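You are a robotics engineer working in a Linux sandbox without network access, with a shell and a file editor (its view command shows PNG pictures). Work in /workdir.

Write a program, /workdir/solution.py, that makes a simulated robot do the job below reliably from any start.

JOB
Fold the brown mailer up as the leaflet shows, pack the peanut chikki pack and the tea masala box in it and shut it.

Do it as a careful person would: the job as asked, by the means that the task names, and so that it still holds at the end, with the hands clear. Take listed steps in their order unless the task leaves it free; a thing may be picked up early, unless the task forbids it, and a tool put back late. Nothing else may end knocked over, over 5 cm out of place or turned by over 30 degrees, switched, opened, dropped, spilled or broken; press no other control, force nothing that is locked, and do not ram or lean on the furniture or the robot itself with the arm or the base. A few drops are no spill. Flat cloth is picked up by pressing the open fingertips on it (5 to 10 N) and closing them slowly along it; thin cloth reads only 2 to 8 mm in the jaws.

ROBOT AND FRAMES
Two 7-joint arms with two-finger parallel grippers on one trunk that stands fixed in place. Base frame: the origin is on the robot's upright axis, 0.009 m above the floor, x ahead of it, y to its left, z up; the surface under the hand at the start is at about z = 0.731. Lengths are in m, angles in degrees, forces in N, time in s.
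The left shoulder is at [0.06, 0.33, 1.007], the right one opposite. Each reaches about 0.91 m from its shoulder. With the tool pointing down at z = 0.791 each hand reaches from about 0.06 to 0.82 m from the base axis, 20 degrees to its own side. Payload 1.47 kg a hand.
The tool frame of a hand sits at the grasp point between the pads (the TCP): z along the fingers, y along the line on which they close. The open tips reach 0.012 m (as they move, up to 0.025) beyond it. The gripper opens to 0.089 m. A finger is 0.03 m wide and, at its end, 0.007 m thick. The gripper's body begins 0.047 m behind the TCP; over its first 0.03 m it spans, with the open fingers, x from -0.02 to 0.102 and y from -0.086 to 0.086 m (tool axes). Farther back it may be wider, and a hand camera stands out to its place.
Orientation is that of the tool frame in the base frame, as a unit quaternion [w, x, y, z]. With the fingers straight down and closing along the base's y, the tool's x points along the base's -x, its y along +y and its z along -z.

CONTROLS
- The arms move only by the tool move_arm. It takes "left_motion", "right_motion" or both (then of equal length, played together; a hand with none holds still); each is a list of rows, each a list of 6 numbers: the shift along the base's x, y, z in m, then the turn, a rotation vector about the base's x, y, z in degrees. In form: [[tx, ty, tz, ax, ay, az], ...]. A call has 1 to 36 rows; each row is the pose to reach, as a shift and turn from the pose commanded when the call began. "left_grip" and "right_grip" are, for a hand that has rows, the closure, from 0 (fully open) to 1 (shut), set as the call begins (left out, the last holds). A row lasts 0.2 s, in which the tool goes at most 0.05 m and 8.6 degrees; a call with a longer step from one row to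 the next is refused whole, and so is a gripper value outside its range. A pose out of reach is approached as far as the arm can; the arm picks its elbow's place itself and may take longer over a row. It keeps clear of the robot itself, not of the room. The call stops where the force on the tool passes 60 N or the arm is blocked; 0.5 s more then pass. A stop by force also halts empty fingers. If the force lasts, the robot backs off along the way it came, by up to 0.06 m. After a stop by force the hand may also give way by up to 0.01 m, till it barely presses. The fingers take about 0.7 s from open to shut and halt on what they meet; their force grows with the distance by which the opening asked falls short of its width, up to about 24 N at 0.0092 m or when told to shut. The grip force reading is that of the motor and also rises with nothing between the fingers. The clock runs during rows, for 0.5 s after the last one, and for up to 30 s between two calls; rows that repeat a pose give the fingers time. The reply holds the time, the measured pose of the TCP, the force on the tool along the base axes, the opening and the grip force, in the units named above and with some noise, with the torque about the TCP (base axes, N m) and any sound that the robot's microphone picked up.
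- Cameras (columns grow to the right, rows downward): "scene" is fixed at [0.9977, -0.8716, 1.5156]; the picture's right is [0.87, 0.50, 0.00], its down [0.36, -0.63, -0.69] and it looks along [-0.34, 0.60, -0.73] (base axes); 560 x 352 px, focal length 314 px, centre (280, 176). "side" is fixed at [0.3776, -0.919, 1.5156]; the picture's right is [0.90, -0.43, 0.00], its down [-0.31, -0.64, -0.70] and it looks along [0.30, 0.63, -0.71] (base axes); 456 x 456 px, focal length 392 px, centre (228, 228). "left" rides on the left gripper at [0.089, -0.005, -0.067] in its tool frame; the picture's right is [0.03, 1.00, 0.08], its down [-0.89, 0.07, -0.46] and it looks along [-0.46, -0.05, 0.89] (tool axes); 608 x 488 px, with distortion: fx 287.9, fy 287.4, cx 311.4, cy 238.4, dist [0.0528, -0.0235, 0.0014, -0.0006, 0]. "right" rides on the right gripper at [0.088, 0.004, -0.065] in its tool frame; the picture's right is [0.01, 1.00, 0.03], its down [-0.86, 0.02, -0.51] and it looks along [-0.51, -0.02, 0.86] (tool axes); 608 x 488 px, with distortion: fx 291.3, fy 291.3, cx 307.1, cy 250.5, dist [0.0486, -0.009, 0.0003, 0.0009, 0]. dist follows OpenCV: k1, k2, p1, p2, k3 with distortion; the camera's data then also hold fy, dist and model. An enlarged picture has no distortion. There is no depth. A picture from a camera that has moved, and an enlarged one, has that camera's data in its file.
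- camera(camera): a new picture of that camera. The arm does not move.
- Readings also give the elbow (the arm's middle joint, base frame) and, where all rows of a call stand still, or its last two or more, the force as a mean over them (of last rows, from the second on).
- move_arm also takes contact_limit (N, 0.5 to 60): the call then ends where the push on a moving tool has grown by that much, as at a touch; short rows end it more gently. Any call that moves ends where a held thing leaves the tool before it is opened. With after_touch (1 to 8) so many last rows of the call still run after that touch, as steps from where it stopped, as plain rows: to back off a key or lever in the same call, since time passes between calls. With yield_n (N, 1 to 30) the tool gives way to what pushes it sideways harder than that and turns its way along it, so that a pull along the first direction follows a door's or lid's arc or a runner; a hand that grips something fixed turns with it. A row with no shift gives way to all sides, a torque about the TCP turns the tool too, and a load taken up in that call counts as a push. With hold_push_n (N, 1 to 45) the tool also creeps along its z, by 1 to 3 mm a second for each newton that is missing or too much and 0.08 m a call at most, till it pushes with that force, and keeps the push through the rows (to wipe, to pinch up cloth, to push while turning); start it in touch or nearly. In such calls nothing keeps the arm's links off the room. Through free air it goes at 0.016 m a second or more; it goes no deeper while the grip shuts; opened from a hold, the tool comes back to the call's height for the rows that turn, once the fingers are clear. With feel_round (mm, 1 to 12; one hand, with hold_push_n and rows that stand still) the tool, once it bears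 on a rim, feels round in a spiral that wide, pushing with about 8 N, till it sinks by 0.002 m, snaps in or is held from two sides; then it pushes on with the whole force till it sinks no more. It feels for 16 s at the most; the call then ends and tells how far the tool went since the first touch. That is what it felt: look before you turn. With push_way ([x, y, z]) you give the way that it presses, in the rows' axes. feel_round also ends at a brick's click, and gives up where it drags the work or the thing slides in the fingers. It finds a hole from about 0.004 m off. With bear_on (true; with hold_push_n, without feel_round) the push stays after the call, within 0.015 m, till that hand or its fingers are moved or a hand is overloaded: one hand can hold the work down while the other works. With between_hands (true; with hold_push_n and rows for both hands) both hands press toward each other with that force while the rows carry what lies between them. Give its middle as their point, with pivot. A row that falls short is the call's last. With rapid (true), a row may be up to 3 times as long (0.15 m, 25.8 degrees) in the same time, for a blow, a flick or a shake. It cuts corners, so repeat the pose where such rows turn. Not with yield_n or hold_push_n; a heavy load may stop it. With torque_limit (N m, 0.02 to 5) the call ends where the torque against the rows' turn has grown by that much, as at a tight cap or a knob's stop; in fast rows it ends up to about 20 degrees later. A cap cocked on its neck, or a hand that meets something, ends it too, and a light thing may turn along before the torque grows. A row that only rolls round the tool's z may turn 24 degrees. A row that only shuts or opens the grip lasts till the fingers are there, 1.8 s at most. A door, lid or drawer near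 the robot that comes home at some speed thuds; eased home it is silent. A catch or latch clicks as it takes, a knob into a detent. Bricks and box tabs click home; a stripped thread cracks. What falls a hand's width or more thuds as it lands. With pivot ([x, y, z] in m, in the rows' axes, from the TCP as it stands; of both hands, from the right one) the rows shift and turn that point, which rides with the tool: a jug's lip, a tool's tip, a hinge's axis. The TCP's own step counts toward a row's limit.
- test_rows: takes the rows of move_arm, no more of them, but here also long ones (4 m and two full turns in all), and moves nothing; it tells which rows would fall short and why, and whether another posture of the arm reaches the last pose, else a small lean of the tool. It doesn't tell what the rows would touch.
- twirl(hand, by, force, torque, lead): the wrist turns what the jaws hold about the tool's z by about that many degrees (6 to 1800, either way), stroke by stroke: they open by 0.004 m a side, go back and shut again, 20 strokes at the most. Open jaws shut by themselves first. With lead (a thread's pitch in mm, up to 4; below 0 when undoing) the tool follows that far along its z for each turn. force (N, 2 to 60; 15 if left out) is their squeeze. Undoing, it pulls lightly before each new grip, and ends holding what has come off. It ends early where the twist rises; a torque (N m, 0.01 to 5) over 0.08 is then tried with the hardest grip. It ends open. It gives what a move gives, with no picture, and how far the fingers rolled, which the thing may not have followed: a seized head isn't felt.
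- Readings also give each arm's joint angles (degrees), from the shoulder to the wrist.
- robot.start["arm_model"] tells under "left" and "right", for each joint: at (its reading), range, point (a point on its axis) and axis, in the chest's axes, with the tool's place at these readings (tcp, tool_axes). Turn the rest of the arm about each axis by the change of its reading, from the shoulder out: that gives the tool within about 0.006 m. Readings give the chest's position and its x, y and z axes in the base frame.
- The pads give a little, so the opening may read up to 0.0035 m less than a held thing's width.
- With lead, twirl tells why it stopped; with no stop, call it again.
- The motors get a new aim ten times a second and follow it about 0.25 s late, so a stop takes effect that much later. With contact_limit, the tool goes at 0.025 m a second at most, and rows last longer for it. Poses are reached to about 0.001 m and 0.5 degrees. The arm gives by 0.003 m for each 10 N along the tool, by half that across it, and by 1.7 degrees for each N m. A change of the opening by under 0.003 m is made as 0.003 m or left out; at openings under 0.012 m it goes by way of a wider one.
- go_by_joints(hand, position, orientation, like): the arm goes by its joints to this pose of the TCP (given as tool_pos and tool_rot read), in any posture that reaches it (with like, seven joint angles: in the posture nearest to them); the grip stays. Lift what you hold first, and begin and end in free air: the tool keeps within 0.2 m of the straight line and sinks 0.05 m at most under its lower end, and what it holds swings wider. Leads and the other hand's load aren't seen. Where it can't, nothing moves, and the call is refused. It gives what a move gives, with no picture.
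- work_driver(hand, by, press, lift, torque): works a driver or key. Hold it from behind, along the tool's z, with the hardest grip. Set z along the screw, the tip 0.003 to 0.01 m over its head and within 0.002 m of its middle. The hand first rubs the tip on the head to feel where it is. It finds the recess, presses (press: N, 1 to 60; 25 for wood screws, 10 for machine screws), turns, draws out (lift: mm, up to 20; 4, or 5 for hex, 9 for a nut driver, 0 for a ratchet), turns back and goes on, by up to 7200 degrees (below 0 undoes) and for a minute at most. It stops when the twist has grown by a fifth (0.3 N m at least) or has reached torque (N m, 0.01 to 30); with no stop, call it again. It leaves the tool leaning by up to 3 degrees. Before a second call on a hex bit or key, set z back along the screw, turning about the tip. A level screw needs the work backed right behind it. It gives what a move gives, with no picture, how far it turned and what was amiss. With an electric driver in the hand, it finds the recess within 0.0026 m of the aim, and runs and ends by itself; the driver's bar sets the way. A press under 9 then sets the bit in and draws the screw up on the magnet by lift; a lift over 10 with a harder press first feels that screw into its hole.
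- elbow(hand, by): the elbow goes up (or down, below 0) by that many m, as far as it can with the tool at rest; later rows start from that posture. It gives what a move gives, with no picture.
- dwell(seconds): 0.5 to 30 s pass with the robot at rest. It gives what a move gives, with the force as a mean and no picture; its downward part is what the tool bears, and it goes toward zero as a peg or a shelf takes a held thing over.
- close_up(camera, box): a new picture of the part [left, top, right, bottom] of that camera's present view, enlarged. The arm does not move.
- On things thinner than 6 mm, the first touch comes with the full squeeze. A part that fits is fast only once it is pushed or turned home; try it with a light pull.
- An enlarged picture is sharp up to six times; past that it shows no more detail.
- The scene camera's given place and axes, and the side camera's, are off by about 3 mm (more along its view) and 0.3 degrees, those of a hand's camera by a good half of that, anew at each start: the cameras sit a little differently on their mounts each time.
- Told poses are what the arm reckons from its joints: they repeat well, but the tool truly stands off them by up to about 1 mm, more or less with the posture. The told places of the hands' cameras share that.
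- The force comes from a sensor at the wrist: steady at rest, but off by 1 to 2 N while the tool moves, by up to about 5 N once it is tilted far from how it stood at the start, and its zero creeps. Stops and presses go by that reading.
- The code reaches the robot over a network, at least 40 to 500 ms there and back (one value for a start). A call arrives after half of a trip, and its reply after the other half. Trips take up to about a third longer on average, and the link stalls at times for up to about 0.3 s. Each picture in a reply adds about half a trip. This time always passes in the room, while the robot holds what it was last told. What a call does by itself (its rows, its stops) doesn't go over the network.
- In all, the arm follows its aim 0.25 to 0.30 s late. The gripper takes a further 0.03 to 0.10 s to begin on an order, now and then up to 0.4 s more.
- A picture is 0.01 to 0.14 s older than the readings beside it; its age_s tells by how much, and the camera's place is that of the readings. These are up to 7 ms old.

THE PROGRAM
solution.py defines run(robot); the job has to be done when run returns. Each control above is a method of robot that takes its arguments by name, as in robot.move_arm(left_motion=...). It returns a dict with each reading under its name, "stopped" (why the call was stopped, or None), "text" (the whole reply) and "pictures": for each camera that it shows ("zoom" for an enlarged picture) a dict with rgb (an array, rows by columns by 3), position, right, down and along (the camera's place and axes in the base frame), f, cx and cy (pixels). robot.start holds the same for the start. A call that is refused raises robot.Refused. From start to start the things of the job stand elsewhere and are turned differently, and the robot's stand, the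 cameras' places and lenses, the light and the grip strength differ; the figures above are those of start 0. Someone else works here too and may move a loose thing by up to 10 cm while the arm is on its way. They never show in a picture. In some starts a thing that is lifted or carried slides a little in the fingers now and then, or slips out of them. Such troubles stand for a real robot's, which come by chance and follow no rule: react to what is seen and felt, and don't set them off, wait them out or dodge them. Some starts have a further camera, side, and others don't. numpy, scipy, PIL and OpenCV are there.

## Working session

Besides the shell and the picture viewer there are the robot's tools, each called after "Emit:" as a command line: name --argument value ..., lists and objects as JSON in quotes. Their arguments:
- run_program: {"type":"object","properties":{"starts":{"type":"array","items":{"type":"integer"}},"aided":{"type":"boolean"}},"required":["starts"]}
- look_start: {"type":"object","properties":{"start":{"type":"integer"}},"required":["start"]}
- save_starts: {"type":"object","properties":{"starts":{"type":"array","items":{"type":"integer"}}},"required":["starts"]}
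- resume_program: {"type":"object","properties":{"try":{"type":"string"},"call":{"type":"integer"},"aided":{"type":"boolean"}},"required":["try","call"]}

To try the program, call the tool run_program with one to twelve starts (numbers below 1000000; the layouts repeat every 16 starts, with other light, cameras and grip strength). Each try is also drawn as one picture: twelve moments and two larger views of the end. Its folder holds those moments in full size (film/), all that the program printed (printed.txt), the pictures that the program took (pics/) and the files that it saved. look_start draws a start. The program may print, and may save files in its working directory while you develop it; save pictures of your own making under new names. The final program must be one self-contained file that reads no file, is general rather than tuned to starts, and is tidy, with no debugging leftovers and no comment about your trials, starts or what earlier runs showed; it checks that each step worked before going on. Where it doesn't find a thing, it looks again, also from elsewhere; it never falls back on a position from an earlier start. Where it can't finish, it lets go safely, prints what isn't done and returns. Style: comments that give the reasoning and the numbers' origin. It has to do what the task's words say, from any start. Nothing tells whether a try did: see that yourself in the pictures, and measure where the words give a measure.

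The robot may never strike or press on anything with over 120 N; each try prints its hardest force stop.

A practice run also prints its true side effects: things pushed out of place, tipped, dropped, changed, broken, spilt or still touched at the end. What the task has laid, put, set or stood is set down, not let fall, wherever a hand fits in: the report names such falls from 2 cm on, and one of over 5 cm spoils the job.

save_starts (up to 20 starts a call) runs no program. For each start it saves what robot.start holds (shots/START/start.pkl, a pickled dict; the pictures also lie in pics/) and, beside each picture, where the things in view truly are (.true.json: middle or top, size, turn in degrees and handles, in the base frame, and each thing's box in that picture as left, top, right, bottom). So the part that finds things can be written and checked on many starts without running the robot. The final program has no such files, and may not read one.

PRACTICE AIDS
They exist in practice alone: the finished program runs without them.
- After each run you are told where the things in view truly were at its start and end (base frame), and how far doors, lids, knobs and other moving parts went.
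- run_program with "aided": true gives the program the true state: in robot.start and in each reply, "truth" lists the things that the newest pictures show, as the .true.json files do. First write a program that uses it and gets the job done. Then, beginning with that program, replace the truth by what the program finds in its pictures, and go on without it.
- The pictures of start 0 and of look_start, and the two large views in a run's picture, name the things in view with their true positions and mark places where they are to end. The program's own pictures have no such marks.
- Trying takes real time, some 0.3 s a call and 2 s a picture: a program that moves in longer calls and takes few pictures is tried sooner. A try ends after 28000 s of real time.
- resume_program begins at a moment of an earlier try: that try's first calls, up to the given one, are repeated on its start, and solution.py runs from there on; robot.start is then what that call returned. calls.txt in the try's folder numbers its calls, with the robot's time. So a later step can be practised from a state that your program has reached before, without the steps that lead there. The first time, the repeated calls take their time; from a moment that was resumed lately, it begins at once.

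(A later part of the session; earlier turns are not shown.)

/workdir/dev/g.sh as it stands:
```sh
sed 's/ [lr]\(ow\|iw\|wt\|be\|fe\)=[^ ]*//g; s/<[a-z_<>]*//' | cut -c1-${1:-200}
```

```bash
    mailer.origin[2] += toucher.position[2] - tip_z(0) - CARD
    toucher.leave(way_in[0])
    fit(mailer, views, placing(mailer) + mounts, (5, 3, 3))
    see_mailer(toucher)


def see_mailer(hand, doubtful=()):
    """Measure anew where the mailer stands and how far its creases are folded. The `doubtful` ones may have
    stayed anywhere short of their angle; where the view cannot tell, they keep it."""
    mailer = hand.mailer
    origin, yaw, folds = mailer.origin, mailer.yaw, mailer.folds
    for camera, aside in ((115, 160), (70, 160), (150, 200)):
        view = look(hand, origin + 20 * U, camera, aside)
        for shifted in (False, True):
            mailer.origin, mailer.folds = origin.copy(), dict(folds)
            if shifted:
                find(mailer, view, origin[2], 0.5, yaw=yaw + np.arange(-40, 41, 5))
            for name in doubtful:
                scores = {}
                for angle in np.arange(folds[name] + 30, -7, -6):
                    mailer.folds[name] = angle
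                    scores[angle] = view.overlap(mailer, view.coloured(mailer) > 0) - 1e-4 * abs(angle - folds[name])
                mailer.folds[name] = max(scores, key=scores.get)
            unknowns = placing(mailer) + [(mailer.folds, name, 2) for name in folds if mailer.raised(name)]
            fit(mailer, [view], unknowns, (12, 8, 5, 3, 3))
            if view.bears_out(mailer):
                fit(mailer, [view.closer(mailer)], unknowns, (5, 3))
                return
            mailer.origin, mailer.yaw, mailer.folds = origin, yaw, folds
    raise Failed('the mailer does not look as it should')


def hand_beside(hand, point):
    """The hand on whose side of the mailer a point lies."""
    return hand if hand.local(point)[1] > 0 else hand.other


def see_pack(hand, pack):
    """Find the pack, lying flat or on its edge: at its last known place, else round the mailer and in it."""
    mailer = hand.mailer
    offsets = (40, 290, 0), (170, 170, 0), (-90, 140, 0), (0, 10, 0)
    places = [mailer.origin + each.mirror @ offset for offset in offsets for each in (hand, hand.other)]
    for place in places if pack.origin is None else [pack.origin, *places]:
        for _ in range(3):
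            view = look(hand_beside(hand, place), place, -120, 25)
            if not find(pack, view, mailer.origin[2], 0.5, yaw=range(0, 180, 15), threshold=pack.thresholds,
                        size=np.array(PACK)[[[0, 1, 2], [0, 2, 1]]]):
                break
            unknowns = placing(pack) + [(pack.size, k, slack) for k, slack in enumerate((10, 5, 0.5))]
            fit(pack, [view], unknowns, (8, 5, 3))
            # Its sides are too dark to tell from the table, so it is measured only from nearly above.
            if np.linalg.norm(pack.origin - place) < 50:
                view = view.closer(pack)
                fit(pack, [view], unknowns, (10, 5, 3))
                if view.bears_out(pack) and np.allclose(np.sort(pack.size), np.sort(PACK), rtol=0.3):
                    return
            place = pack.origin
    pack.origin = None
    raise Failed(f'the {pack.name} was not found')
EOF
cat > dev/p3_job.py <<'EOF'


# ---------------------------------------------------------------- trying and checking

def persist(hand, action, *arguments, tries=3):
    """Do the action; after a failure get the hands clear and begin it again."""
    for _ in range(tries - 1):
        try:
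            return action(*arguments)
        except (Failed, hand.robot.Refused) as trouble:
            print(f'Trying again: {trouble}.')
            let_go(hand)
    return action(*arguments)


def fold(hand, stroke, rest, within, loose=()):
    """Do a stroke till the mailer shows that it worked. `rest` holds the angles to which its creases spring back;
    the first has to be met `within` so many degrees. `loose` packs may have come into the way of a failed one."""
    mailer, rest = hand.mailer, {hand.own(name): float(angle) for name, angle in rest.items()}
    crease_name = next(iter(rest))
    for _ in range(4):
        trouble = None
        try:
            stroke(hand)
        except (Failed, hand.robot.Refused) as failure:
            trouble = failure
            let_go(hand)
        mailer.folds.update(rest)
        see_mailer(hand, rest)
        if not trouble and abs(mailer.folds[crease_name] - rest[crease_name]) < within:
            return
        print(f'Trying the {crease_name} again: {trouble or "it is not folded as it should be"}.')
        for pack in loose:
            clear_away(hand, pack)
    raise Failed(f'the {crease_name} could not be folded')


# ---------------------------------------------------------------- holding the mailer

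def check_hold(hand, pose):
    """The free hand sees that the mailer was not moved while this one went to `pose`."""
    if not hand.other.busy:
        see_mailer(hand.other)
    if np.linalg.norm(hand.position - pose[0]) > 18:
        raise Failed('the mailer is not held at the right place')


@contextmanager
def pressing(hand, spot, grip, height=CARD, opening=0):
    """The hand presses the mailer onto the table at `spot`, with one fingertip if it is open. Folding pushes
    with up to 10 N, so card that slides at 0.3 needs 38 N; the arm must not give by over 21 mm for it."""
    way_in = [tip_on((*spot, height + w), grip, opening, [1] if opening else [-1, 1]) for w in (97, 3)]
    hand.enter(way_in, grip=opening, staying=True)
    if not (hand.bear(3 * W, within=12) and hand.bear(min(38, 21 / hand.give()[2, 2]) * W, within=6)):
        raise Failed('the mailer could not be held down')
    check_hold(hand, way_in[1])
    yield
    hand.let_up()
    hand.leave(*way_in[::-1])


def on_the_ears(walls, part):
    """Pose and opening with a fingertip on each ear's cut corner, the walls so much of the way to upright."""
    lean = np.maximum(walls - 55, 7) + part * (88 - walls)  # of the 64 mm from a wall's crease to that corner
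    u, w = (-1, 1) * (54 - 64 * sin(lean)), 64 * cos(lean) - 1.5
    opening = np.hypot(u[1] - u[0], w[1] - w[0]) - 6
    slope = np.degrees(np.arctan2(w[1] - w[0], u[1] - u[0]))
    return tips_at((u.mean(), 84, w.mean()), tool(90, slope), opening), opening


@contextmanager
def holding_ears(hand):
    """Front and back wall spring back to 60 degrees, where their ears stand too high for the side wall. The other
    hand presses this side's ears down, which draws both walls upright, and this hand pinches the ears there."""
    helper, walls = hand.other, np.array([hand.mailer.folds['front wall'], hand.mailer.folds['back wall']])
    pose, opening = on_the_ears(walls, 0)
    above = [moved(pose, (-50, 0, 90)), moved(pose, (0, 0, 15))]
    helper.enter(above, grip=opening)
    for part in np.linspace(0, 1, 6):
        pose, opening = on_the_ears(walls, part)
        helper.go(pose, grip=opening, step=6)
    pinch = tips_at((8, 89.5, 31), tool(0, 35), CARD)
    way_in = [moved(pinch, (-60, 0, 110)), moved(pinch, (-15, 0, 55)), pinch]
    hand.enter(way_in, grip=24, staying=True)
    hand.pinch(pinch)
    helper.leave(moved(pose, (-3, 0, 30)), above[0])
    hand.bear(30 * W, within=6)
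    hand.mailer.folds.update({'front wall': 85.0, 'back wall': 85.0})
    see_mailer(helper, ('front wall', 'back wall'))
    if min(hand.mailer.folds['front wall'], hand.mailer.folds['back wall']) < 76:
        raise Failed('the walls did not come upright')
    yield
    hand.let_up()
    hand.go(hand.aim, grip=24)
    hand.leave(*way_in[::-1])


@contextmanager
def holding_box(hand):
    """The hand pinches the front wall, so that the light box neither turns nor tips while its lid is worked on."""
    pinch = tips_at((-54.5, 36, 48), tool(90, 0, 47), CARD)
    way_in = [moved(pinch, (-25, 80, 90)), moved(pinch, (0, 35, 35)), pinch]
    hand.enter(way_in, grip=24, staying=True)
    hand.pinch(pinch)
    hand.bear(12 * W, within=6)
    check_hold(hand, pinch)
    yield
    hand.let_up()
    hand.go(hand.aim, grip=18)
    hand.leave(*way_in[::-1])


# ---------------------------------------------------------------- the walls
# Each stroke is a list of key angles. The leans that go with them keep the knuckles, the camera and the forearm
# off the table, the standing panels and the other hand.

def crease(hand, poses, **options):
    """Bend a crease past its goal and hold it there: the card takes some seconds to set."""
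    hand.go(*poses, **options)
    hand.robot.dwell(seconds=4)


def prise(hand, panel, edge, camera, then, push=6.0, roll=0.0):
    """Bend up a flap that lies too flat for a finger to get under: a pad squeezes against its free `edge` and lifts
    it by friction to 55 degrees, from where it springs back to 20. The crease resists with 0.28 of the `push`."""
    out, opening = heading(camera + 90), 75.0
    if hand.mailer.folds[hand.own(panel)] > 14:
        hand.enter([moved(then[0], 30 * out + 50 * W), moved(then[0], 15 * W)], then, grip=60)
        return

    def edge_at(angle):
        shift, axes = panel_place(panel, {panel: angle})
        return shift + axes @ (*edge, 0.0), axes

    grip = turn(heading(camera), -5.5) @ turn(out, -roll) @ tool(camera)  # the idle finger stays over the card
    beside = tip_on((*edge, 0.0) + 7 * out, grip, opening, [-1])
    hand.enter([moved(beside, w * W) for w in (70, 35, 2)], then, grip=opening)
    down = 3 * W * hand.bear(3 * W, within=3)  # the tip has to be right on the table to meet a 3 mm edge
    hand.shift(-3 * out, step=3, settle=2)
    if not hand.bear(push * out + down, within=8):
        raise Failed(f'the edge of the {hand.own(panel)} was not felt')
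    give = hand.give()
    offset = hand.aim[0] + give @ hand.force - edge_at(0)[0]
    arc = []
    for angle in (2, *range(5, 56, 5)):
        point, axes = edge_at(angle)
        arc.append((point + offset - push * give @ axes @ (out - 0.28 * min(1, angle / 10) * W), grip))
    hand.go(*arc, settle=2)
    if np.linalg.norm(hand.force) < 1.2:
        raise Failed(f'the {hand.own(panel)} slipped off the pad')
    hand.shift(35 * out, grip=60, step=15)


def squaring(mailer):
    """The shift and turn toward where both arms reach the blank alike; well within 5 cm and 30 degrees."""
    if mailer.squared:
        return np.zeros(3), 0.0
    shift = (MIDDLE - mailer.origin) * (1, 1, 0)
    return shift * 18 / max(np.linalg.norm(shift), 18), -np.clip(0.8 * mailer.yaw, -19, 19)


def square_up(hand):
    """Draw the blank round by the wing in the jaws."""
    mailer, (position, rotation) = hand.mailer, hand.aim
    shift, twist = squaring(mailer)
    turns = [(part * shift @ hand.axes, turn(W, part * hand.side * twist)) for part in np.linspace(0, 1, 12)]
    hand.go(*[(along + round_ @ position, round_ @ rotation) for along, round_ in turns])
    mailer.origin, mailer.yaw, mailer.squared = mailer.origin + shift, mailer.yaw + twist, True


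def raise_back_wall(hand):
    """The lid is the back wall's lever: lift it by a wing, then carry it over by the flap, between open fingers.
    The flat ears stop a wall at 135 degrees."""
    def by_the_wing(*walls):
        return [pinching('left lid wing', (176, 106), {'back wall': wall, 'left lid wing': 45}, tool(0, 0, 90))
                for wall in between(*walls)]

    def by_the_flap(wall, v=77):
        shift, axes = panel_place('tuck flap', {'back wall': wall})
        grip = tool(15 - 0.7 * wall, 28 - 0.14 * wall, 52)
        return put(shift + axes @ (232, v, -CARD / 2), grip, (-15.5, -40, tip_z(80) - 24))

    wall = hand.mailer.folds['back wall']
    first, lift = max(wall - 8, 12), by_the_wing(0, 55, 22)
    way_in = [by_the_flap(first, 150), by_the_flap(first)]
    over = [by_the_flap(angle) for angle in between(first, 133)]
    if wall < 10:
        under = [tip_on((176, v, 2), lift[0][1], 60, [-1]) for v in (140, 116)]
        with pressing(hand.other, (145, 55), tool(0, 30, 10)):
            prise(hand, 'left lid wing', (188, 136), 0, under + lift + over, roll=10)
            hand.go(moved(under[0], (0, 10, 15)), *under, step=15)
            hand.pinch(lift[0], step=5)
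        square_up(hand)
    with pressing(hand.other, (-38, 55), tool(90, 38, 18)):
        if hand.busy:
            hand.go(*lift, settle=2)
            hand.go(hand.aim, moved(hand.aim, (0, 45, 0)), *way_in, grip=80)
        else:
            hand.enter(way_in, over, grip=80)
        crease(hand, over)
        hand.leave(*[by_the_flap(angle) for angle in between(133, 55)], by_the_flap(55, 160))


def flatten_wing(hand):
    """Bend the wing flat again, or it would stand in the side wall's way."""
    def at(wall, wing, v=112):
        folds = {'back wall': wall, 'left lid wing': wing}
        return pinching('left lid wing', (178, v), folds, turn(W, -30) @ tool(0, 0, 90))

    way_in = [moved(at(66, 24, 175), 40 * W), at(66, 24, 160), at(66, 24)]
    bend = [at(*folds) for folds in between((66, 24), (100, 24), (100, -22))]
    way_out = [at(78, 0), at(78, 0, 160), moved(at(78, 15, 180), 40 * W)]
    with pressing(hand.other, (-38, 55), tool(90, 38, 18)):
        hand.enter(way_in, bend + way_out, grip=60)
        hand.pinch(bend[0])
        crease(hand, bend)
        hand.go(at(100, 0), at(89, 0), way_out[0])
        hand.go(way_out[0], grip=50)
        hand.leave(*way_out)


def raise_front_wall(hand):
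    """Prise the wall up, slip a finger under it and push it over."""
    wall = hand.mailer.folds['front wall']
    under = [tip_on((u, 32, w), tool(90, front), 60, [-1])
             for u, w, front in ((-128, 40, 8), (-122, 2, 25), (-106, 2, 25)) if wall < 42]
    path = under + [behind('front wall', (-104, 32), {'front wall': angle}, tool(90, front, out), 60, [-1])
                    for angle, front, out in between((22, 25, 0), (60, 15, 12), (135, 6, 15)) if angle > min(wall - 30, 45)]
    with pressing(hand.other, (22, -20), tool(90, 8, 40)):  # in line with the squeeze, so that the blank cannot turn
        prise(hand, 'front wall', (-117, 32), 90, path, push=10)
        hand.go(*path[:2], step=15)
    with pressing(hand.other, (27, 35), tool(115, 0, 12)):  # out of the wall's way
        crease(hand, path[2:], step=15)
        hand.leave(*path[:-13:-1], moved(path[-12], (-30, 0, 20)), moved(path[-12], (-40, 0, 80)))


def sweep(hand, path, approach):
    """Push a small flap round along `path`, let it spring back against the fingers, and leave the way they came."""
    hand.enter([moved(path[0], approach), path[0]], path)
    crease(hand, path, step=15)
    hand.leave(*path[:-13:-1], moved(path[-12], (0, 25, 0)), moved(path[-12], approach))


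def fold_back_ear(hand):
    """The ear lies under the leaning lid: hook its end with the fingers' edge, then push it with their tips."""
    wall = hand.mailer.folds['back wall']

    def grip(round_, lean):
        return turn(V, 90 - wall) @ turn(W, round_) @ tool(0, out=lean)

    def hooked(ear, v):
        shift, axes = panel_place('left back ear', {'back wall': wall, 'left back ear': ear})
        return put(shift + axes @ (96, v, 0), grip(52, 55), (-15.5, 0, tip_z(0) - 20))

    path = [hooked(ear, v) for ear, v in between((-10, 155), (-10, 139), (45, 137))]
    path += [behind('left back ear', (79, v), {'back wall': wall, 'left back ear': ear}, grip(round_, lean))
             for ear, v, round_, lean in between((55, 122, 52, 52), (95, 120, 60, 40), (160, 127, 80, 45))]
    with pressing(hand.other, (0, 50), tool(90, 3, 12)):
        sweep(hand, path, (-35, 55, 70))


def fold_front_ear(hand):
    wall = hand.mailer.folds['front wall']
    path = [behind('left front ear', (-79, 126), {'front wall': wall, 'left front ear': ear},
                   tool(0, 90 - wall + front, 22)) for ear, front in between((-20, 3), (90, 0), (163, -10))]
    with pressing(hand.other, (0, 50), tool(90, 3, 12)):
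        sweep(hand, path, (-35, 30, 70))


def raise_outer_wall(hand):
    """Raise the side wall from under its free end, and begin the two creases along its top."""
    def stroke(*keys):
        return [behind('left inner wall', (0, 163.3 + along),
                       {'left outer wall': outer, 'left wall top': top, 'left inner wall': inner},
                       tool(0, front, out), 40, [-1])
                for outer, top, inner, along, front, out in between(*keys) if outer > wall - 20]

    wall = hand.mailer.folds[hand.own('left outer wall')]
    under = [tip_on((0, v, w), tool(0, 27, 42), 60, [-1]) for v, w in ((240, 17), (230, 2), (212, 2)) if wall < 25]
    lift = stroke((5, 15, 23, 42, 27, 42), (25, 15, 25, 37, 25, 45), (88, 15, 25, 38, 25, 45), (96, 60, 35, 45, 25, 35))
    back = stroke((96, 60, 35, 45, 25, 35), (35, 20, 15, 45, 25, 45))
    with pressing(hand.other, (0, 50), tool(90, 3, 12)):
        prise(hand, 'left wall top', (0, 223.5), 0, under + lift)
        hand.go(*under, step=15)
        crease(hand, lift, grip=40, step=18)
        hand.leave(*back, moved(back[-1], (0, 60, 50)))


def roll_in(hand):
    """Astride the side wall, one finger stands the outer wall up while the other rolls the inner one over the ears.
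    Shutting the jaws draws its tabs over their slots, and a push on the ridge with the palm clicks them home."""
    def astride(opening, out, w, gap=-2.0):
        return put((1, 94.5 + gap, w), tool(0, 35, out), (-13, -opening / 2, tip_z(opening)))

    roll = [astride(50, *key) for key in between((52, 43, 20), (52, 41, 5), (44, 21, 5), (40, 21, -2), (27, 21, -2))]
    shut = astride(10, 0, 16, 0)
    hand.enter([moved(roll[0], (0, v, 5)) for v in (110, 80)], [*roll, shut], grip=50)
    clicks = hand.clicks
    hand.go(*roll[:3], step=12)
    hand.go(*roll[3:], step=5)
    # The hand comes upright as the jaws close, so that the outer tip does not slide down the wall and buckle it.
    for opening, out, w in between((46, 19, 21), (42, 10, 21), (32, -4, 18), (26, -3, 13), (21, -2, 12), every=9):
        hand.go(astride(opening, out, w), grip=opening, step=6)
    for _ in range(15):  # the tabs rub over the base, so the jaws only creep shut on the three layers
        hand.go(shut, grip=0, settle=15)
        if hand.opening < 3 * CARD + 2:
            break
    else:
        raise Failed('the inner wall did not come down')
    if hand.bear(15 * W, within=8):  # the pads' friction seats the tabs, so that they stay when the jaws ease
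        hand.bear(26 * W, within=8)
    hand.let_up()
    hand.go(hand.aim, grip=10, settle=5)
    for force in range(8, 49, 5):  # no harder than it takes
        if hand.clicks < clicks + 2:
            hand.bear(force * W, within=12)
    hand.let_up()
    hand.go(hand.aim, grip=24, settle=2)
    hand.leave(shut, moved(shut, (-20, 0, 80)))
    if hand.clicks == 0:
        raise Failed('the tabs did not click')


def lock_first_wall(hand):
    with holding_ears(hand.other):
        roll_in(hand)


def lock_second_wall(hand):
    with pressing(hand.other, (0, 50), tool(90, 3, 12)):
        roll_in(hand)


# ---------------------------------------------------------------- the packs

def slide(hand, pack, spot):
    """Draw the pack to `spot` with the fingertips on its top: the pads grip better than table or card."""
    place = hand.local(pack.origin)
    top, way = tip_on(place + pack.size[2] * W, tool(-150, 16)), (spot - place) * (1, 1, 0)
    hand.enter([moved(top, (-40, 0, 130)), moved(top, 60 * W), moved(top, 15 * W)], [moved(top, way)])
    hand.shift(-25 * W, step=2, touch=2)
    if not hand.bear(6 * W, within=6):
        raise Failed(f'the {pack.name} was not felt')
    hand.shift(way, step=8, settle=2)
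    hand.let_up()
    hand.leave(moved(hand.aim, 60 * W), moved(hand.aim, (-40, 0, 130)))
    pack.origin = pack.origin + hand.axes @ way


def footprint(hand, pack):
    """Points along the pack's long sides, from its middle."""
    return grid(np.linspace(-0.5, 0.5, 5), (-0.5, 0.5), 0) * pack.size @ turn(W, pack.yaw).T @ hand.axes


def in_the_way(hand, points):
    """Whether any of the points lies where the blank, or a hand lower than a pack, will come:
    round the blank, outside the wing, and where the hand leans out to get under the side wall."""
    shift, twist = squaring(hand.mailer)
    for part in (0, 0.5, 1):
        u, v, _ = ((points - part * shift @ hand.axes) @ turn(W, part * hand.side * twist)).T
        for u0, u1, v1 in ((-135, 290, 215), (-70, 70, 245), (145, 285, 250), (-65, 45, 330 * part)):
            if np.any((u0 < u) & (u < u1) & (v < v1)):
                return True
    return False


def work_on(hand, pack, next_move, *arguments):
    """Look at the pack and make the next move with it, till there is none left to make."""
    for _ in range(8):
        see_pack(hand, pack)
        hand = hand_beside(hand, pack.origin)
        try:
            if not next_move(hand, pack, *arguments):
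                return
        except (Failed, hand.robot.Refused) as trouble:
            print(f'Trying the {pack.name} again: {trouble}.')
            let_go(hand)
        see_mailer(hand)
    raise Failed(f'the {pack.name} could not be brought to its place')


def move_aside(hand, pack):
    """Slide the pack to the nearest free spot that is no nearer the table's front edge than the mailer is."""
    place, rim = hand.local(pack.origin), footprint(hand, pack)
    if not in_the_way(hand, place + rim):
        return False
    spots = [spot for spot in grid(np.arange(-200, 300, 10), np.arange(200, 420, 10), 0)
             if (hand.axes @ spot)[0] > 0 and not in_the_way(hand, spot + 1.3 * rim)]
    slide(hand, pack, min(spots, key=lambda spot: np.linalg.norm(spot - place) + np.linalg.norm(spot)))
    return True


def clear_away(hand, pack):
    work_on(hand, pack, move_aside)


def move_in(hand, pack, half):
    """One move toward the pack's spot in the left (1) or right (-1) `half` of the box. Against the back wall and
    35 mm off the middle, it leaves room for the other pack, and for the flap and wings, which nearly reach the floor."""
    place, length = hand.local(pack.origin), np.ptp(footprint(hand, pack)[:, 0])
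    across, beside = 35 * half * hand.side, np.array([0, 285, 20])
    if abs(place[0]) < 54 and abs(place[1]) < 93:
        if place[0] - length / 2 > min(-46, 49 - length) and abs(place[1] - across) < 12:
            return False
        slide(hand, pack, np.array([52.5 - length / 2, across, 0]))
        return True

    def holding(point, rotation):
        """The pose with the middle of the pack's underside at `point`, turned by `rotation` from along u.
        The hand leans toward its camera, so that in the box both stay clear of the lid."""
        return tips_at(point + rotation @ (2, 0, 6), rotation @ tool(180, 15), pack.size[1])

    # The camera goes over the pack's inward end, away from other things, unless the box is there.
    end = (hand.side * pack.yaw + 160) % 180 - 160 - hand.side * hand.mailer.yaw
    camera = place + 115 * heading(end)
    if camera[1] < 150 and -80 < camera[0] < 90 and end < -35:
        end += 180
    u, tilt = 52 - pack.size[0] / 2, turn(U, 9 * np.sign(across))  # the tilt lifts the far knuckle over the side wall
    grasp = holding(place, turn(W, end + 180))
    way_in = [moved(grasp, w * W) for w in (150, pack.size[2] + 15, 0)]
    low = [moved(grasp, (0, v, 20)) for v in (0, max(beside[1] - place[1], 0))]
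    low += [holding(beside, turn(W, angle)) for angle in between(end + 180, 0)]
    over = [holding(point, tilt) for point in ((u - 25, 170, 25), (u - 25, 150, 85), (u - 12, across, 85), (u, across, 76))]
    down = holding((u + 1, across, CARD + pack.size[1] / 2 * sin(9) + 0.5), tilt)
    if place[1] < 195 or not hand.reaches(way_in[1:]):  # no room for the open jaws, or too far for the arm
        slide(hand, pack, beside)
        return True

    hand.enter(way_in, [*low, *over, down], grip=pack.size[1] + 30)
    hand.go(grasp, grip=pack.size[1] - 5, settle=3)
    hand.carrying = hand.opening > pack.size[1] - 4.3
    if not hand.carrying:
        raise Failed('nothing was between the fingers')
    hand.go(*low, *over)
    hand.go(moved(down, 12 * W), moved(down, 2 * U), touch=4)
    if hand.position[2] > down[0][2] + 14:  # caught on the rim: lay it on the table and take it anew
        hand.go(*over[::-1], low[-1])
        hand.shift(-22 * W, touch=4)
    hand.carrying = False
    pack.origin = np.r_[hand.measured()[0][:2], pack.origin[2]]
    hand.go(hand.aim, grip=hand.opening + 7, settle=2)
    hand.leave(moved(hand.aim, -90 * hand.aim[1][:, 2]), moved(hand.aim, (-60, 30, 150)))
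    return True


# ---------------------------------------------------------------- the lid

def fold_flap(hand):
    """Pinch the flap from the side and turn it about its crease. It is left springing outward, at about 64 degrees:
    its push against the front wall is what keeps the lid shut."""
    def at(flap, spot=(252, 63)):
        return pinching('tuck flap', spot, {'back wall': 89, 'tuck flap': flap}, tool(180, 0, 90))

    first = hand.mailer.folds['tuck flap']
    bend = [at(flap) for flap in between(first, 112)]
    with holding_box(hand.other):
        # Coming and going by the flap's free edge keeps the level wrist away from tall things beside the work.
        hand.enter([moved(at(first, (320, 105)), 30 * W), at(first, (285, 85)), bend[0]], bend, grip=70)
        hand.pinch(bend[0])
        crease(hand, bend)
        hand.go(*[at(flap) for flap in between(112, 64)])
        hand.go(hand.aim, grip=30)
        hand.leave(at(64, (262, 88)), moved(at(64, (290, 98)), 70 * W))


def fold_wing(hand):
    """Push the wing round from behind. Where the mailer's side faces away from the robot, the hand comes
    that much more from the front, to stay within the arm's reach."""
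    askew = max(-hand.side * hand.mailer.yaw, 0)
    keys = (85, -3, -15 - askew / 2, 0), (90, 3, 30, 0), (89, 0, 90, 20), (86, -4, 148, 52)
    path = [behind('left lid wing', (163, 124), {'back wall': wall, 'lid': lid, 'left lid wing': wing},
                   turn(W, max(round_, askew)) @ tool(90, 0, 62)) for wall, lid, wing, round_ in between(*keys)]
    with holding_box(hand.other):
        sweep(hand, path, (0, 35, 65))


def shut_lid(hand):
    """With one fingertip on the lid and one on the flap, bring the lid down with the flap bent in past the
    front wall's rim. Once the flap is in, one finger presses the lid home."""
    def astride(lid, flap, front, out, opening=38):
        folds, grip = {'back wall': 88, 'lid': lid, 'tuck flap': flap}, tool(90, front, out)
        shift, flap_axes = panel_place('tuck flap', folds)
        normals = np.array([panel_place('lid', folds)[1][:, 2], flap_axes[:, 2], V])
        from_crease = np.linalg.solve(normals, (-CARD / 2, -CARD / 2 + opening * normals[1] @ grip[:, 1], 0))
        return put(shift + flap_axes @ (221, 0, 0) + from_crease, grip, (12, opening / 2, tip_z(opening)))

    def on_lid(lid):
        shift, axes = panel_place('lid', {'back wall': 88, 'lid': lid})
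        return put(shift + axes @ (192, 0, -CARD / 2), tool(90, 30), (12, 27, tip_z(54)))

    keys = (0, 100, -3, 25), (35, 108, 16, 12), (55, 118, 28, 3), (67, 116, 36, 0), (73, 104, 36, 0)
    path = [astride(*key) for key in between(*keys, every=4) if key[0] > min(hand.mailer.folds['lid'] - 5, 70)]
    with pressing(hand.other, (0, 88.5), tool(0, 0, 45), RIDGE, 16):  # on the side wall's ridge, beside the lid
        hand.enter([moved(path[0], (0, 60, 50)), moved(path[0], (8, 0, 35))], path, grip=38)
        if hand.go(moved(path[0], 8 * U), *path, touch=16):  # the creases take about 7 N
            raise Failed('the lid caught on the rim')
        hand.go(on_lid(75), grip=54)
        crease(hand, [on_lid(84), on_lid(94)], touch=14)
        hand.leave(moved(hand.aim, (-10, 0, 60)))


# ---------------------------------------------------------------- the job

def nearer_first(hands):
    """The hands, the one first that has less far to reach to its wing of the lid."""
    return sorted(hands, key=lambda hand: np.linalg.norm(hand.local(hand.arm.shoulder) - (176, 136, 0)))


def fold_up(hands, packs):
    for hand in hands:
        hand.shift((LOOKOUT - hand.aim[0][2]) * W)
    persist(hands[0], survey, hands)
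    near, far = nearer_first(hands)
    for pack in packs:
        clear_away(near, pack)
    raised = {'left outer wall': 53, 'left wall top': 35, 'left inner wall': 15}
    locked = {'left outer wall': 89.5, 'left wall top': 91, 'left inner wall': 88, 'front wall': 89, 'back wall': 89}
    for hand, stroke, rest, within in (
            (near, raise_back_wall, {'back wall': 62, 'left lid wing': 27}, 14),
            (near, flatten_wing, {'left lid wing': 2, 'back wall': 70}, 12),
            (near, raise_front_wall, {'front wall': 74}, 14),
            (near, fold_back_ear, {'left back ear': 91, 'back wall': 61}, 16),
            (near, fold_front_ear, {'left front ear': 92, 'front wall': 65}, 16),
            (far, fold_back_ear, {'left back ear': 91}, 16),
            (far, fold_front_ear, {'left front ear': 92}, 16),
            (far, raise_outer_wall, raised, 18),
            (far, lock_first_wall, locked, 8),
            (near, raise_outer_wall, raised, 18),
            (near, lock_second_wall, locked, 8)):
        fold(hand, stroke, rest, within, packs)


def fill(hands, packs):
    """Each hand reaches over to the far half of the box, where its tilt brings it no nearer the other arm."""
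    half = -hand_beside(hands[0], packs[0].origin).side
    for pack, its_half in zip(packs, (half, -half)):
        work_on(hands[0], pack, move_in, its_half)


def shut(hands, packs):
    near, far = nearer_first(hands)
    fold(near, fold_flap, {'tuck flap': 64}, 20)
    fold(near, fold_wing, {'left lid wing': 91}, 14)
    fold(far, fold_wing, {'left lid wing': 91}, 14)
    fold(far, shut_lid, {'lid': 89.5, 'tuck flap': 89}, 7)


def run(robot):
    mailer = Mailer()
    hands = Hand(robot, mailer, 'left'), Hand(robot, mailer, 'right')
    hands[0].other, hands[1].other = hands[::-1]
    packs = Pack('peanut chikki pack', WARM, (1.0, 1.25, 1.5)), Pack('tea masala box', GREEN, (0.1, 0.17))
    stages = [('folding the mailer up', fold_up), ('packing it', fill), ('shutting it', shut)]
    try:
        while stages:
            stages[0][1](hands, packs)
            del stages[0]
    except (Failed, robot.Refused) as trouble:
        print(f'Stopped, as {trouble}. Not done: {", ".join(what for what, _ in stages)}.')
    finally:
        let_go(hands[0])
EOF
python3 - <<'EOF'
import re
s=open('/workdir/dev/shim.py').read()
s=s.replace("self.pose[0]","self.position").replace("'o%.0f' % self.opening","'o%.1f' % self.opening")
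s=s.replace("_wrap('go'); _wrap('swing_to')","""_wrap('go'); _wrap('swing_to')
_posture = Hand.posture
def _p(self, *a): self.dbg = _posture(self, *a); return self.dbg
Hand.posture = _p
_bear = Hand.bear
def _b(self, force, within):
    r = _bear(self, force, within)
    if sys._getframe(1).f_code.co_name in ('roll_in', 'holding_ears', 'slide') or not r: log('#%d' % self.robot.r._n, 'BEAR', sys._getframe(1).f_code.co_name, self.name[0], self.position, force, 'F', self.force, r)
    return r
Hand.bear = _b
_print = print
def print(*a, **k):
    _print(*a, **k)
    if not k: log('  NOTE', *a)""")
a=s.index("def _seen(f):"); s=s[:a]+'''def _seen(f):
    def g(hand, *a):
        h = hand[0] if f.__name__ == 'survey' else hand; m = h.mailer; err = None; n0 = len(REC)
        if not LOCAL:
            try: f(hand, *a)
            except Failed as e: err = e
        th = {t['name'].replace('brown mailer ', ''): t for x in REC[n0:] for t in x['truth'] or ()} if not LOCAL else {t['name'].replace('brown mailer ', ''): t for t in h.robot.truth()}
        if f.__name__ == 'see_pack':
            p = a[0]; t = th.get(p.name)
            if LOCAL: p.origin, p.yaw, p.size = np.array((*np.array(t['centre'][:2]) * 1000, m.origin[2])), t['yaw'], np.array(t['size']) * 1000; look(hand_beside(h, p.origin), p.origin, -120, 25)
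            if not err: log('  PACK', p.name[0], '#%d' % h.robot.r._n, m.axes.T @ (p.origin - m.origin), '%.0f' % ((p.yaw - m.yaw) % 180), p.size, *(['err', p.origin[:2] - np.array(t['centre'][:2]) * 1000, '%.1f' % ((p.yaw - t['yaw'] + 90) % 180 - 90), p.size - np.array(t['size']) * 1000] if t else []))
        else:
            if th: TRUE.folds = dict(m.folds); true_state(h.robot, TRUE, (), th=th, quiet=True)
            if LOCAL:
                m.origin[:], m.yaw = TRUE.origin, TRUE.yaw; m.folds.update({n: x if abs(x) > 1 else 0. for n, x in TRUE.folds.items()})
                look(h, m.origin + 20 * U, 115, 160)
            d = m.axes.T @ (m.origin - TRUE.origin); bad = {n: m.folds[n] - x for n, x in TRUE.folds.items() if abs(m.folds[n] - x) > 2.5} if th else {}
            log('  SEEN', '#%d' % h.robot.r._n, ' '.join('%s=%.0f%s' % (short(n), x, '(%+.0f)' % bad[n] if n in bad else '') for n, x in sorted(m.folds.items()) if abs(x) > 1.5 or n in bad), '|', m.origin, '%.1f' % m.yaw,
                *(['err', d, '%.1f' % (m.yaw - TRUE.yaw)] if th and not LOCAL else []), err or '', *([hand[0].mount, hand[1].mount] if f.__name__ == 'survey' else []))
        if err: raise err
    return g
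survey, see_mailer, see_pack = map(_seen, (survey, see_mailer, see_pack))
_run = run
def run(robot):
    global LOCAL, View
    LOCAL = getattr(robot, 'local', 0) is True and not getattr(robot, 'eyes', 0)
    if LOCAL: View = lambda *a: None
    _run(Spy(robot))
'''
open('/workdir/dev/shim.py','w').write(s)
s=open('/workdir/dev/sim.py').read()
s=s.replace("if s.eyes and camera in HANDS else {})","if s.eyes and camera in HANDS else {camera:None})")
open('/workdir/dev/sim.py','w').write(s)
EOF
echo > dev/exp.py; sh dev/mk.sh; cat dev/sum.py; sh dev/all.sh "5 18" | cut -c1-220; tail -3 /tmp/out5.txt | cut -c1-200
```

```text
"sum.py starts... : problems in the local runs"
import sys,re
for s in sys.argv[1:]:
    out=[]; last=''
    for l in open('/tmp/out%s.txt'%s):
        if "TRUTH" in l or "SEEN" in l: last=re.sub(r' [lr](be|fe|ow|iw)=\S+','',l.strip()[6:]); continue
        if not l.startswith('#'):
            if re.search('Error|Failed|^!',l): out.append(l.strip()[:90])
            continue
        w=l.split(); name=w[0]+' '+(w[2] if w[1]=='swing_to' else w[1]).replace('<run','')
        p=re.findall(r'poor reach -?\d+|out of reach row \d+ by \d+|stopped \w+',l)
        p=[x for x in p if not (x.startswith('poor') and int(x.split()[-1])>=6) and not (x.startswith('out') and 'leave' in name and int(x.split()[-1])<40)]
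        p+=[m[0] for m in re.findall(r'([LR]\.(wrist|fore|upper|body|cam|stalk|xbox|knuckle)-[a-z0-9 -]*:(\d+))',l) if int(m[2])>=3 and not re.search(r'body-[lr](wt|fe)',m[0])]
        if p: out.append(name+' '+','.join(p))
    print(s,last); [print('     ',o) for o in out[:6]]
5 550 bw=89 fw=89 llw=88 lwt=80 l=91 rlw=88 rwt=80 tf=88 | [603.9  -8.6 750. ] -3.5
      #11 slide stopped touch
      #24 slide stopped touch
      #37 slide stopped touch
      #53 slide stopped touch
      #66 slide stopped touch
      #79 slide stopped touch
18 414 bw=63 fw=72 llw=4 rwt=46 | [580.8  97.6 750. ] -1.8
      #12 slide stopped touch
      #28 slide stopped touch
      #366 slide stopped touch
      #407 slide stopped touch
#549  look l [-56.3 141.9 330. ] F [0. 0. 0.] o88.9
  SEEN #550 bw=89 fw=89 lbe=90 lfe=90 liw=100 llw=88 low=89 lwt=80 l=91 rbe=90 rfe=90 riw=100 rlw=88 row=89 rwt=80 tf=88 | [603.9  -8.6 750. ] -3.5
t 1012.5799999898794
```

```bash
cd /workdir && grep -E "PACK|NOTE|slide" /tmp/out5.txt | cut -c1-170 | head -24; echo; grep -E "NOTE" /tmp/out18.txt | cut -c1-170; grep -m1 -B22 "NOTE" /tmp/out18.txt | sh dev/g.sh 190
```

```text
  PACK p #7 [ 147.5 -183.9    0. ] 99 [83. 39. 18.] err [0. 0.] 0.0 [0. 0. 0.]
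#11  slide r [141.  183.8  44.7] F [-0.4  0.2  0.8] o0.0 [' stopped touch'] R.finger-pcp:2
#12 BEAR slide r [140.8 184.1  44.6] [0. 0. 6.] F [-0.6  0.6  5.7] True
#13  slide r [153.2 308.9  43.7] F [ 0.1 -1.8  4.1] o0.1  R.finger-pcp:11
  PACK p #20 [ 152.3 -265.1    0. ] 106 [83. 39. 18.] err [0. 0.] 0.0 [0. 0. 0.]
#24  slide r [145.7 265.   44.7] F [-0.4  0.2  0.7] o0.0 [' stopped touch'] R.finger-pcp:2
#25 BEAR slide r [145.5 265.4  44.6] [0. 0. 6.] F [-0.6  0.6  5.6] True
#26  slide r [162.6 308.9  43.7] F [-0.8 -1.6  4.1] o0.0  R.finger-pcp:10
  PACK p #33 [ 161.  -289.5    0. ] 107 [83. 39. 18.] err [0. 0.] 0.0 [0. 0. 0.]
#37  slide r [154.4 289.5  44.7] F [-0.4  0.1  0.7] o0.0 [' stopped touch'] R.finger-pcp:2
#38 BEAR slide r [154.1 289.9  44.6] [0. 0. 6.] F [-0.6  0.6  5.6] True
#39  slide r [162.6 308.8  43.7] F [-0.7 -1.6  4. ] o-0.0  R.finger-pcp:14
  PACK p #46 [ 166.4 -299.5    0. ] 108 [83. 39. 18.] err [0. 0.] 0.0 [0. 0. 0.]
  PACK t #49 [-157.6  191.3    0. ] 113 [84. 47. 22.] err [0. 0.] 0.0 [0. 0. 0.]
#53  slide l [-164.3  191.3   48.7] F [-0.6  0.   0.9] o-0.0 [' stopped touch'] L.finger-tmb:2
#54 BEAR slide l [-164.5  191.7   48.6] [0. 0. 6.] F [-0.6  0.5  5.5] True
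#55  slide l [-47.6 310.1  45.6] F [0. 0. 0.] o0.0  L.finger-tmb:16 L.pad-tmb:10
  PACK t #62 [-103.6  244.5    0. ] 100 [84. 47. 22.] err [0. 0.] 0.0 [0. 0. 0.]
#66  slide l [-110.2  244.5   48.7] F [-0.5 -0.1  0.8] o-0.0 [' stopped touch'] L.finger-tmb:2
#67 BEAR slide l [-110.5  244.9   48.5] [0. 0. 6.] F [-0.6  0.5  5.4] True
#68  slide l [-37.5 309.3  47.7] F [-1.4 -1.   3.8] o-0.1  L.finger-tmb:16
  PACK t #75 [-55.9 281.8   0. ] 95 [84. 47. 22.] err [0. 0.] 0.0 [0. 0. 0.]
#79  slide l [-62.5 281.8  48.7] F [-0.5 -0.1  0.8] o-0.0 [' stopped touch'] L.finger-tmb:2
#80 BEAR slide l [-62.8 282.3  48.5] [0. 0. 6.] F [-0.6  0.5  5.4] True

  NOTE Trying the right outer wall again: the tabs did not click.
  NOTE Trying the right outer wall again: the walls did not come upright.
  NOTE Trying the right outer wall again: the walls did not come upright.
  NOTE Trying the right outer wall again: the walls did not come upright.
  NOTE Stopped, as the right outer wall could not be folded. Not done: folding the mailer up, packing it, shutting it.
#279  roll_in r [-1.2 76.7 46.7] F [-0.1  3.2  3.7] o33.3  R.pad-row:8 R.pad-riw:4
#280  roll_in r [-1.2 79.  43.9] F [0.3 1.9 5.6] o27.1  R.pad-row:12 R.pad-riw:4
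#281  roll_in r [-1.2 80.4 44. ] F [ 0.9 -0.1  6. ] o23.2  R.pad-row:10 R.pad-riw:8
#282  roll_in r [-2.8 89.3 44.2] F [-1.  -3.4  1.2] o9.2  R.pad-row:27 R.pad-riw:24
#284 BEAR roll_in r [-2.6 89.2 43.3] [ 0.  0. 15.] F [ 0.7 -1.7 13.6] True
#285 BEAR roll_in r [-2.5 89.2 42.4] [ 0.  0. 26.] F [ 0.3 -1.  23.8] True
#287  roll_in r [-2.8 88.8 42.6] F [-0.  -0.   0.5] o10.7  R.pad-row:17 R.pad-riw:16
#289 BEAR roll_in r [-3.  88.7 41.2] [0. 0. 8.] F [ 0.2 -0.1  7.7] True
#290 BEAR roll_in r [-3.  88.7 41.1] [ 0.  0. 13.] F [ 0.2 -0.  12.4] True
#291 BEAR roll_in r [-3.1 88.8 40.9] [ 0.  0. 18.] F [ 0.2 -0.  17.3] True
#292 BEAR roll_in r [-3.2 88.8 40.6] [ 0.  0. 23.] F [ 0.2  0.1 22.4] True
#293 BEAR roll_in r [-3.2 88.8 40.4] [ 0.  0. 28.] F [ 0.2 -0.1 27.3] True
#294 BEAR roll_in r [-3.2 88.8 40.2] [ 0.  0. 33.] F [ 0.2  0.  32.4] True
#295 BEAR roll_in r [-3.3 88.9 40. ] [ 0.  0. 38.] F [ 0.1  0.1 37.4] True
#296 BEAR roll_in r [-3.3 88.9 39.9] [ 0.  0. 43.] F [ 0.1  0.1 42.5] True
#296 BEAR roll_in r [-3.3 88.9 39.9] [ 0.  0. 48.] F [ 0.1  0.1 42.5] True
#298  roll_in r [-2.5 88.1 41.5] F [-0.1 -1.3  0.4] o24.3  R.pad-riw:2
#299  leave r [-129.9  260.   230. ] F [0. 0. 0.] o24.0  R.pad-riw:5 R.pad-row:6 R.pad-rwt:2
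#300  back_out l [-8.8 91.5 37. ] F [-0.1 -0.1  0.9] o13.0  L.pad-lfe:1 L.pad-lbe:0 L.body-lfe:1
#302 swing_to look r [-41.4 146.9 330. ] F [0. 0. 0.] o24.0
#303  look r [-41.3 146.9 330. ] F [0. 0. 0.] o88.8
  SEEN #304 bw=67 fw=73 llw=4 | [560.6 101.3 750. ] -2.5
  NOTE Trying the right outer wall again: the tabs did not click.
```

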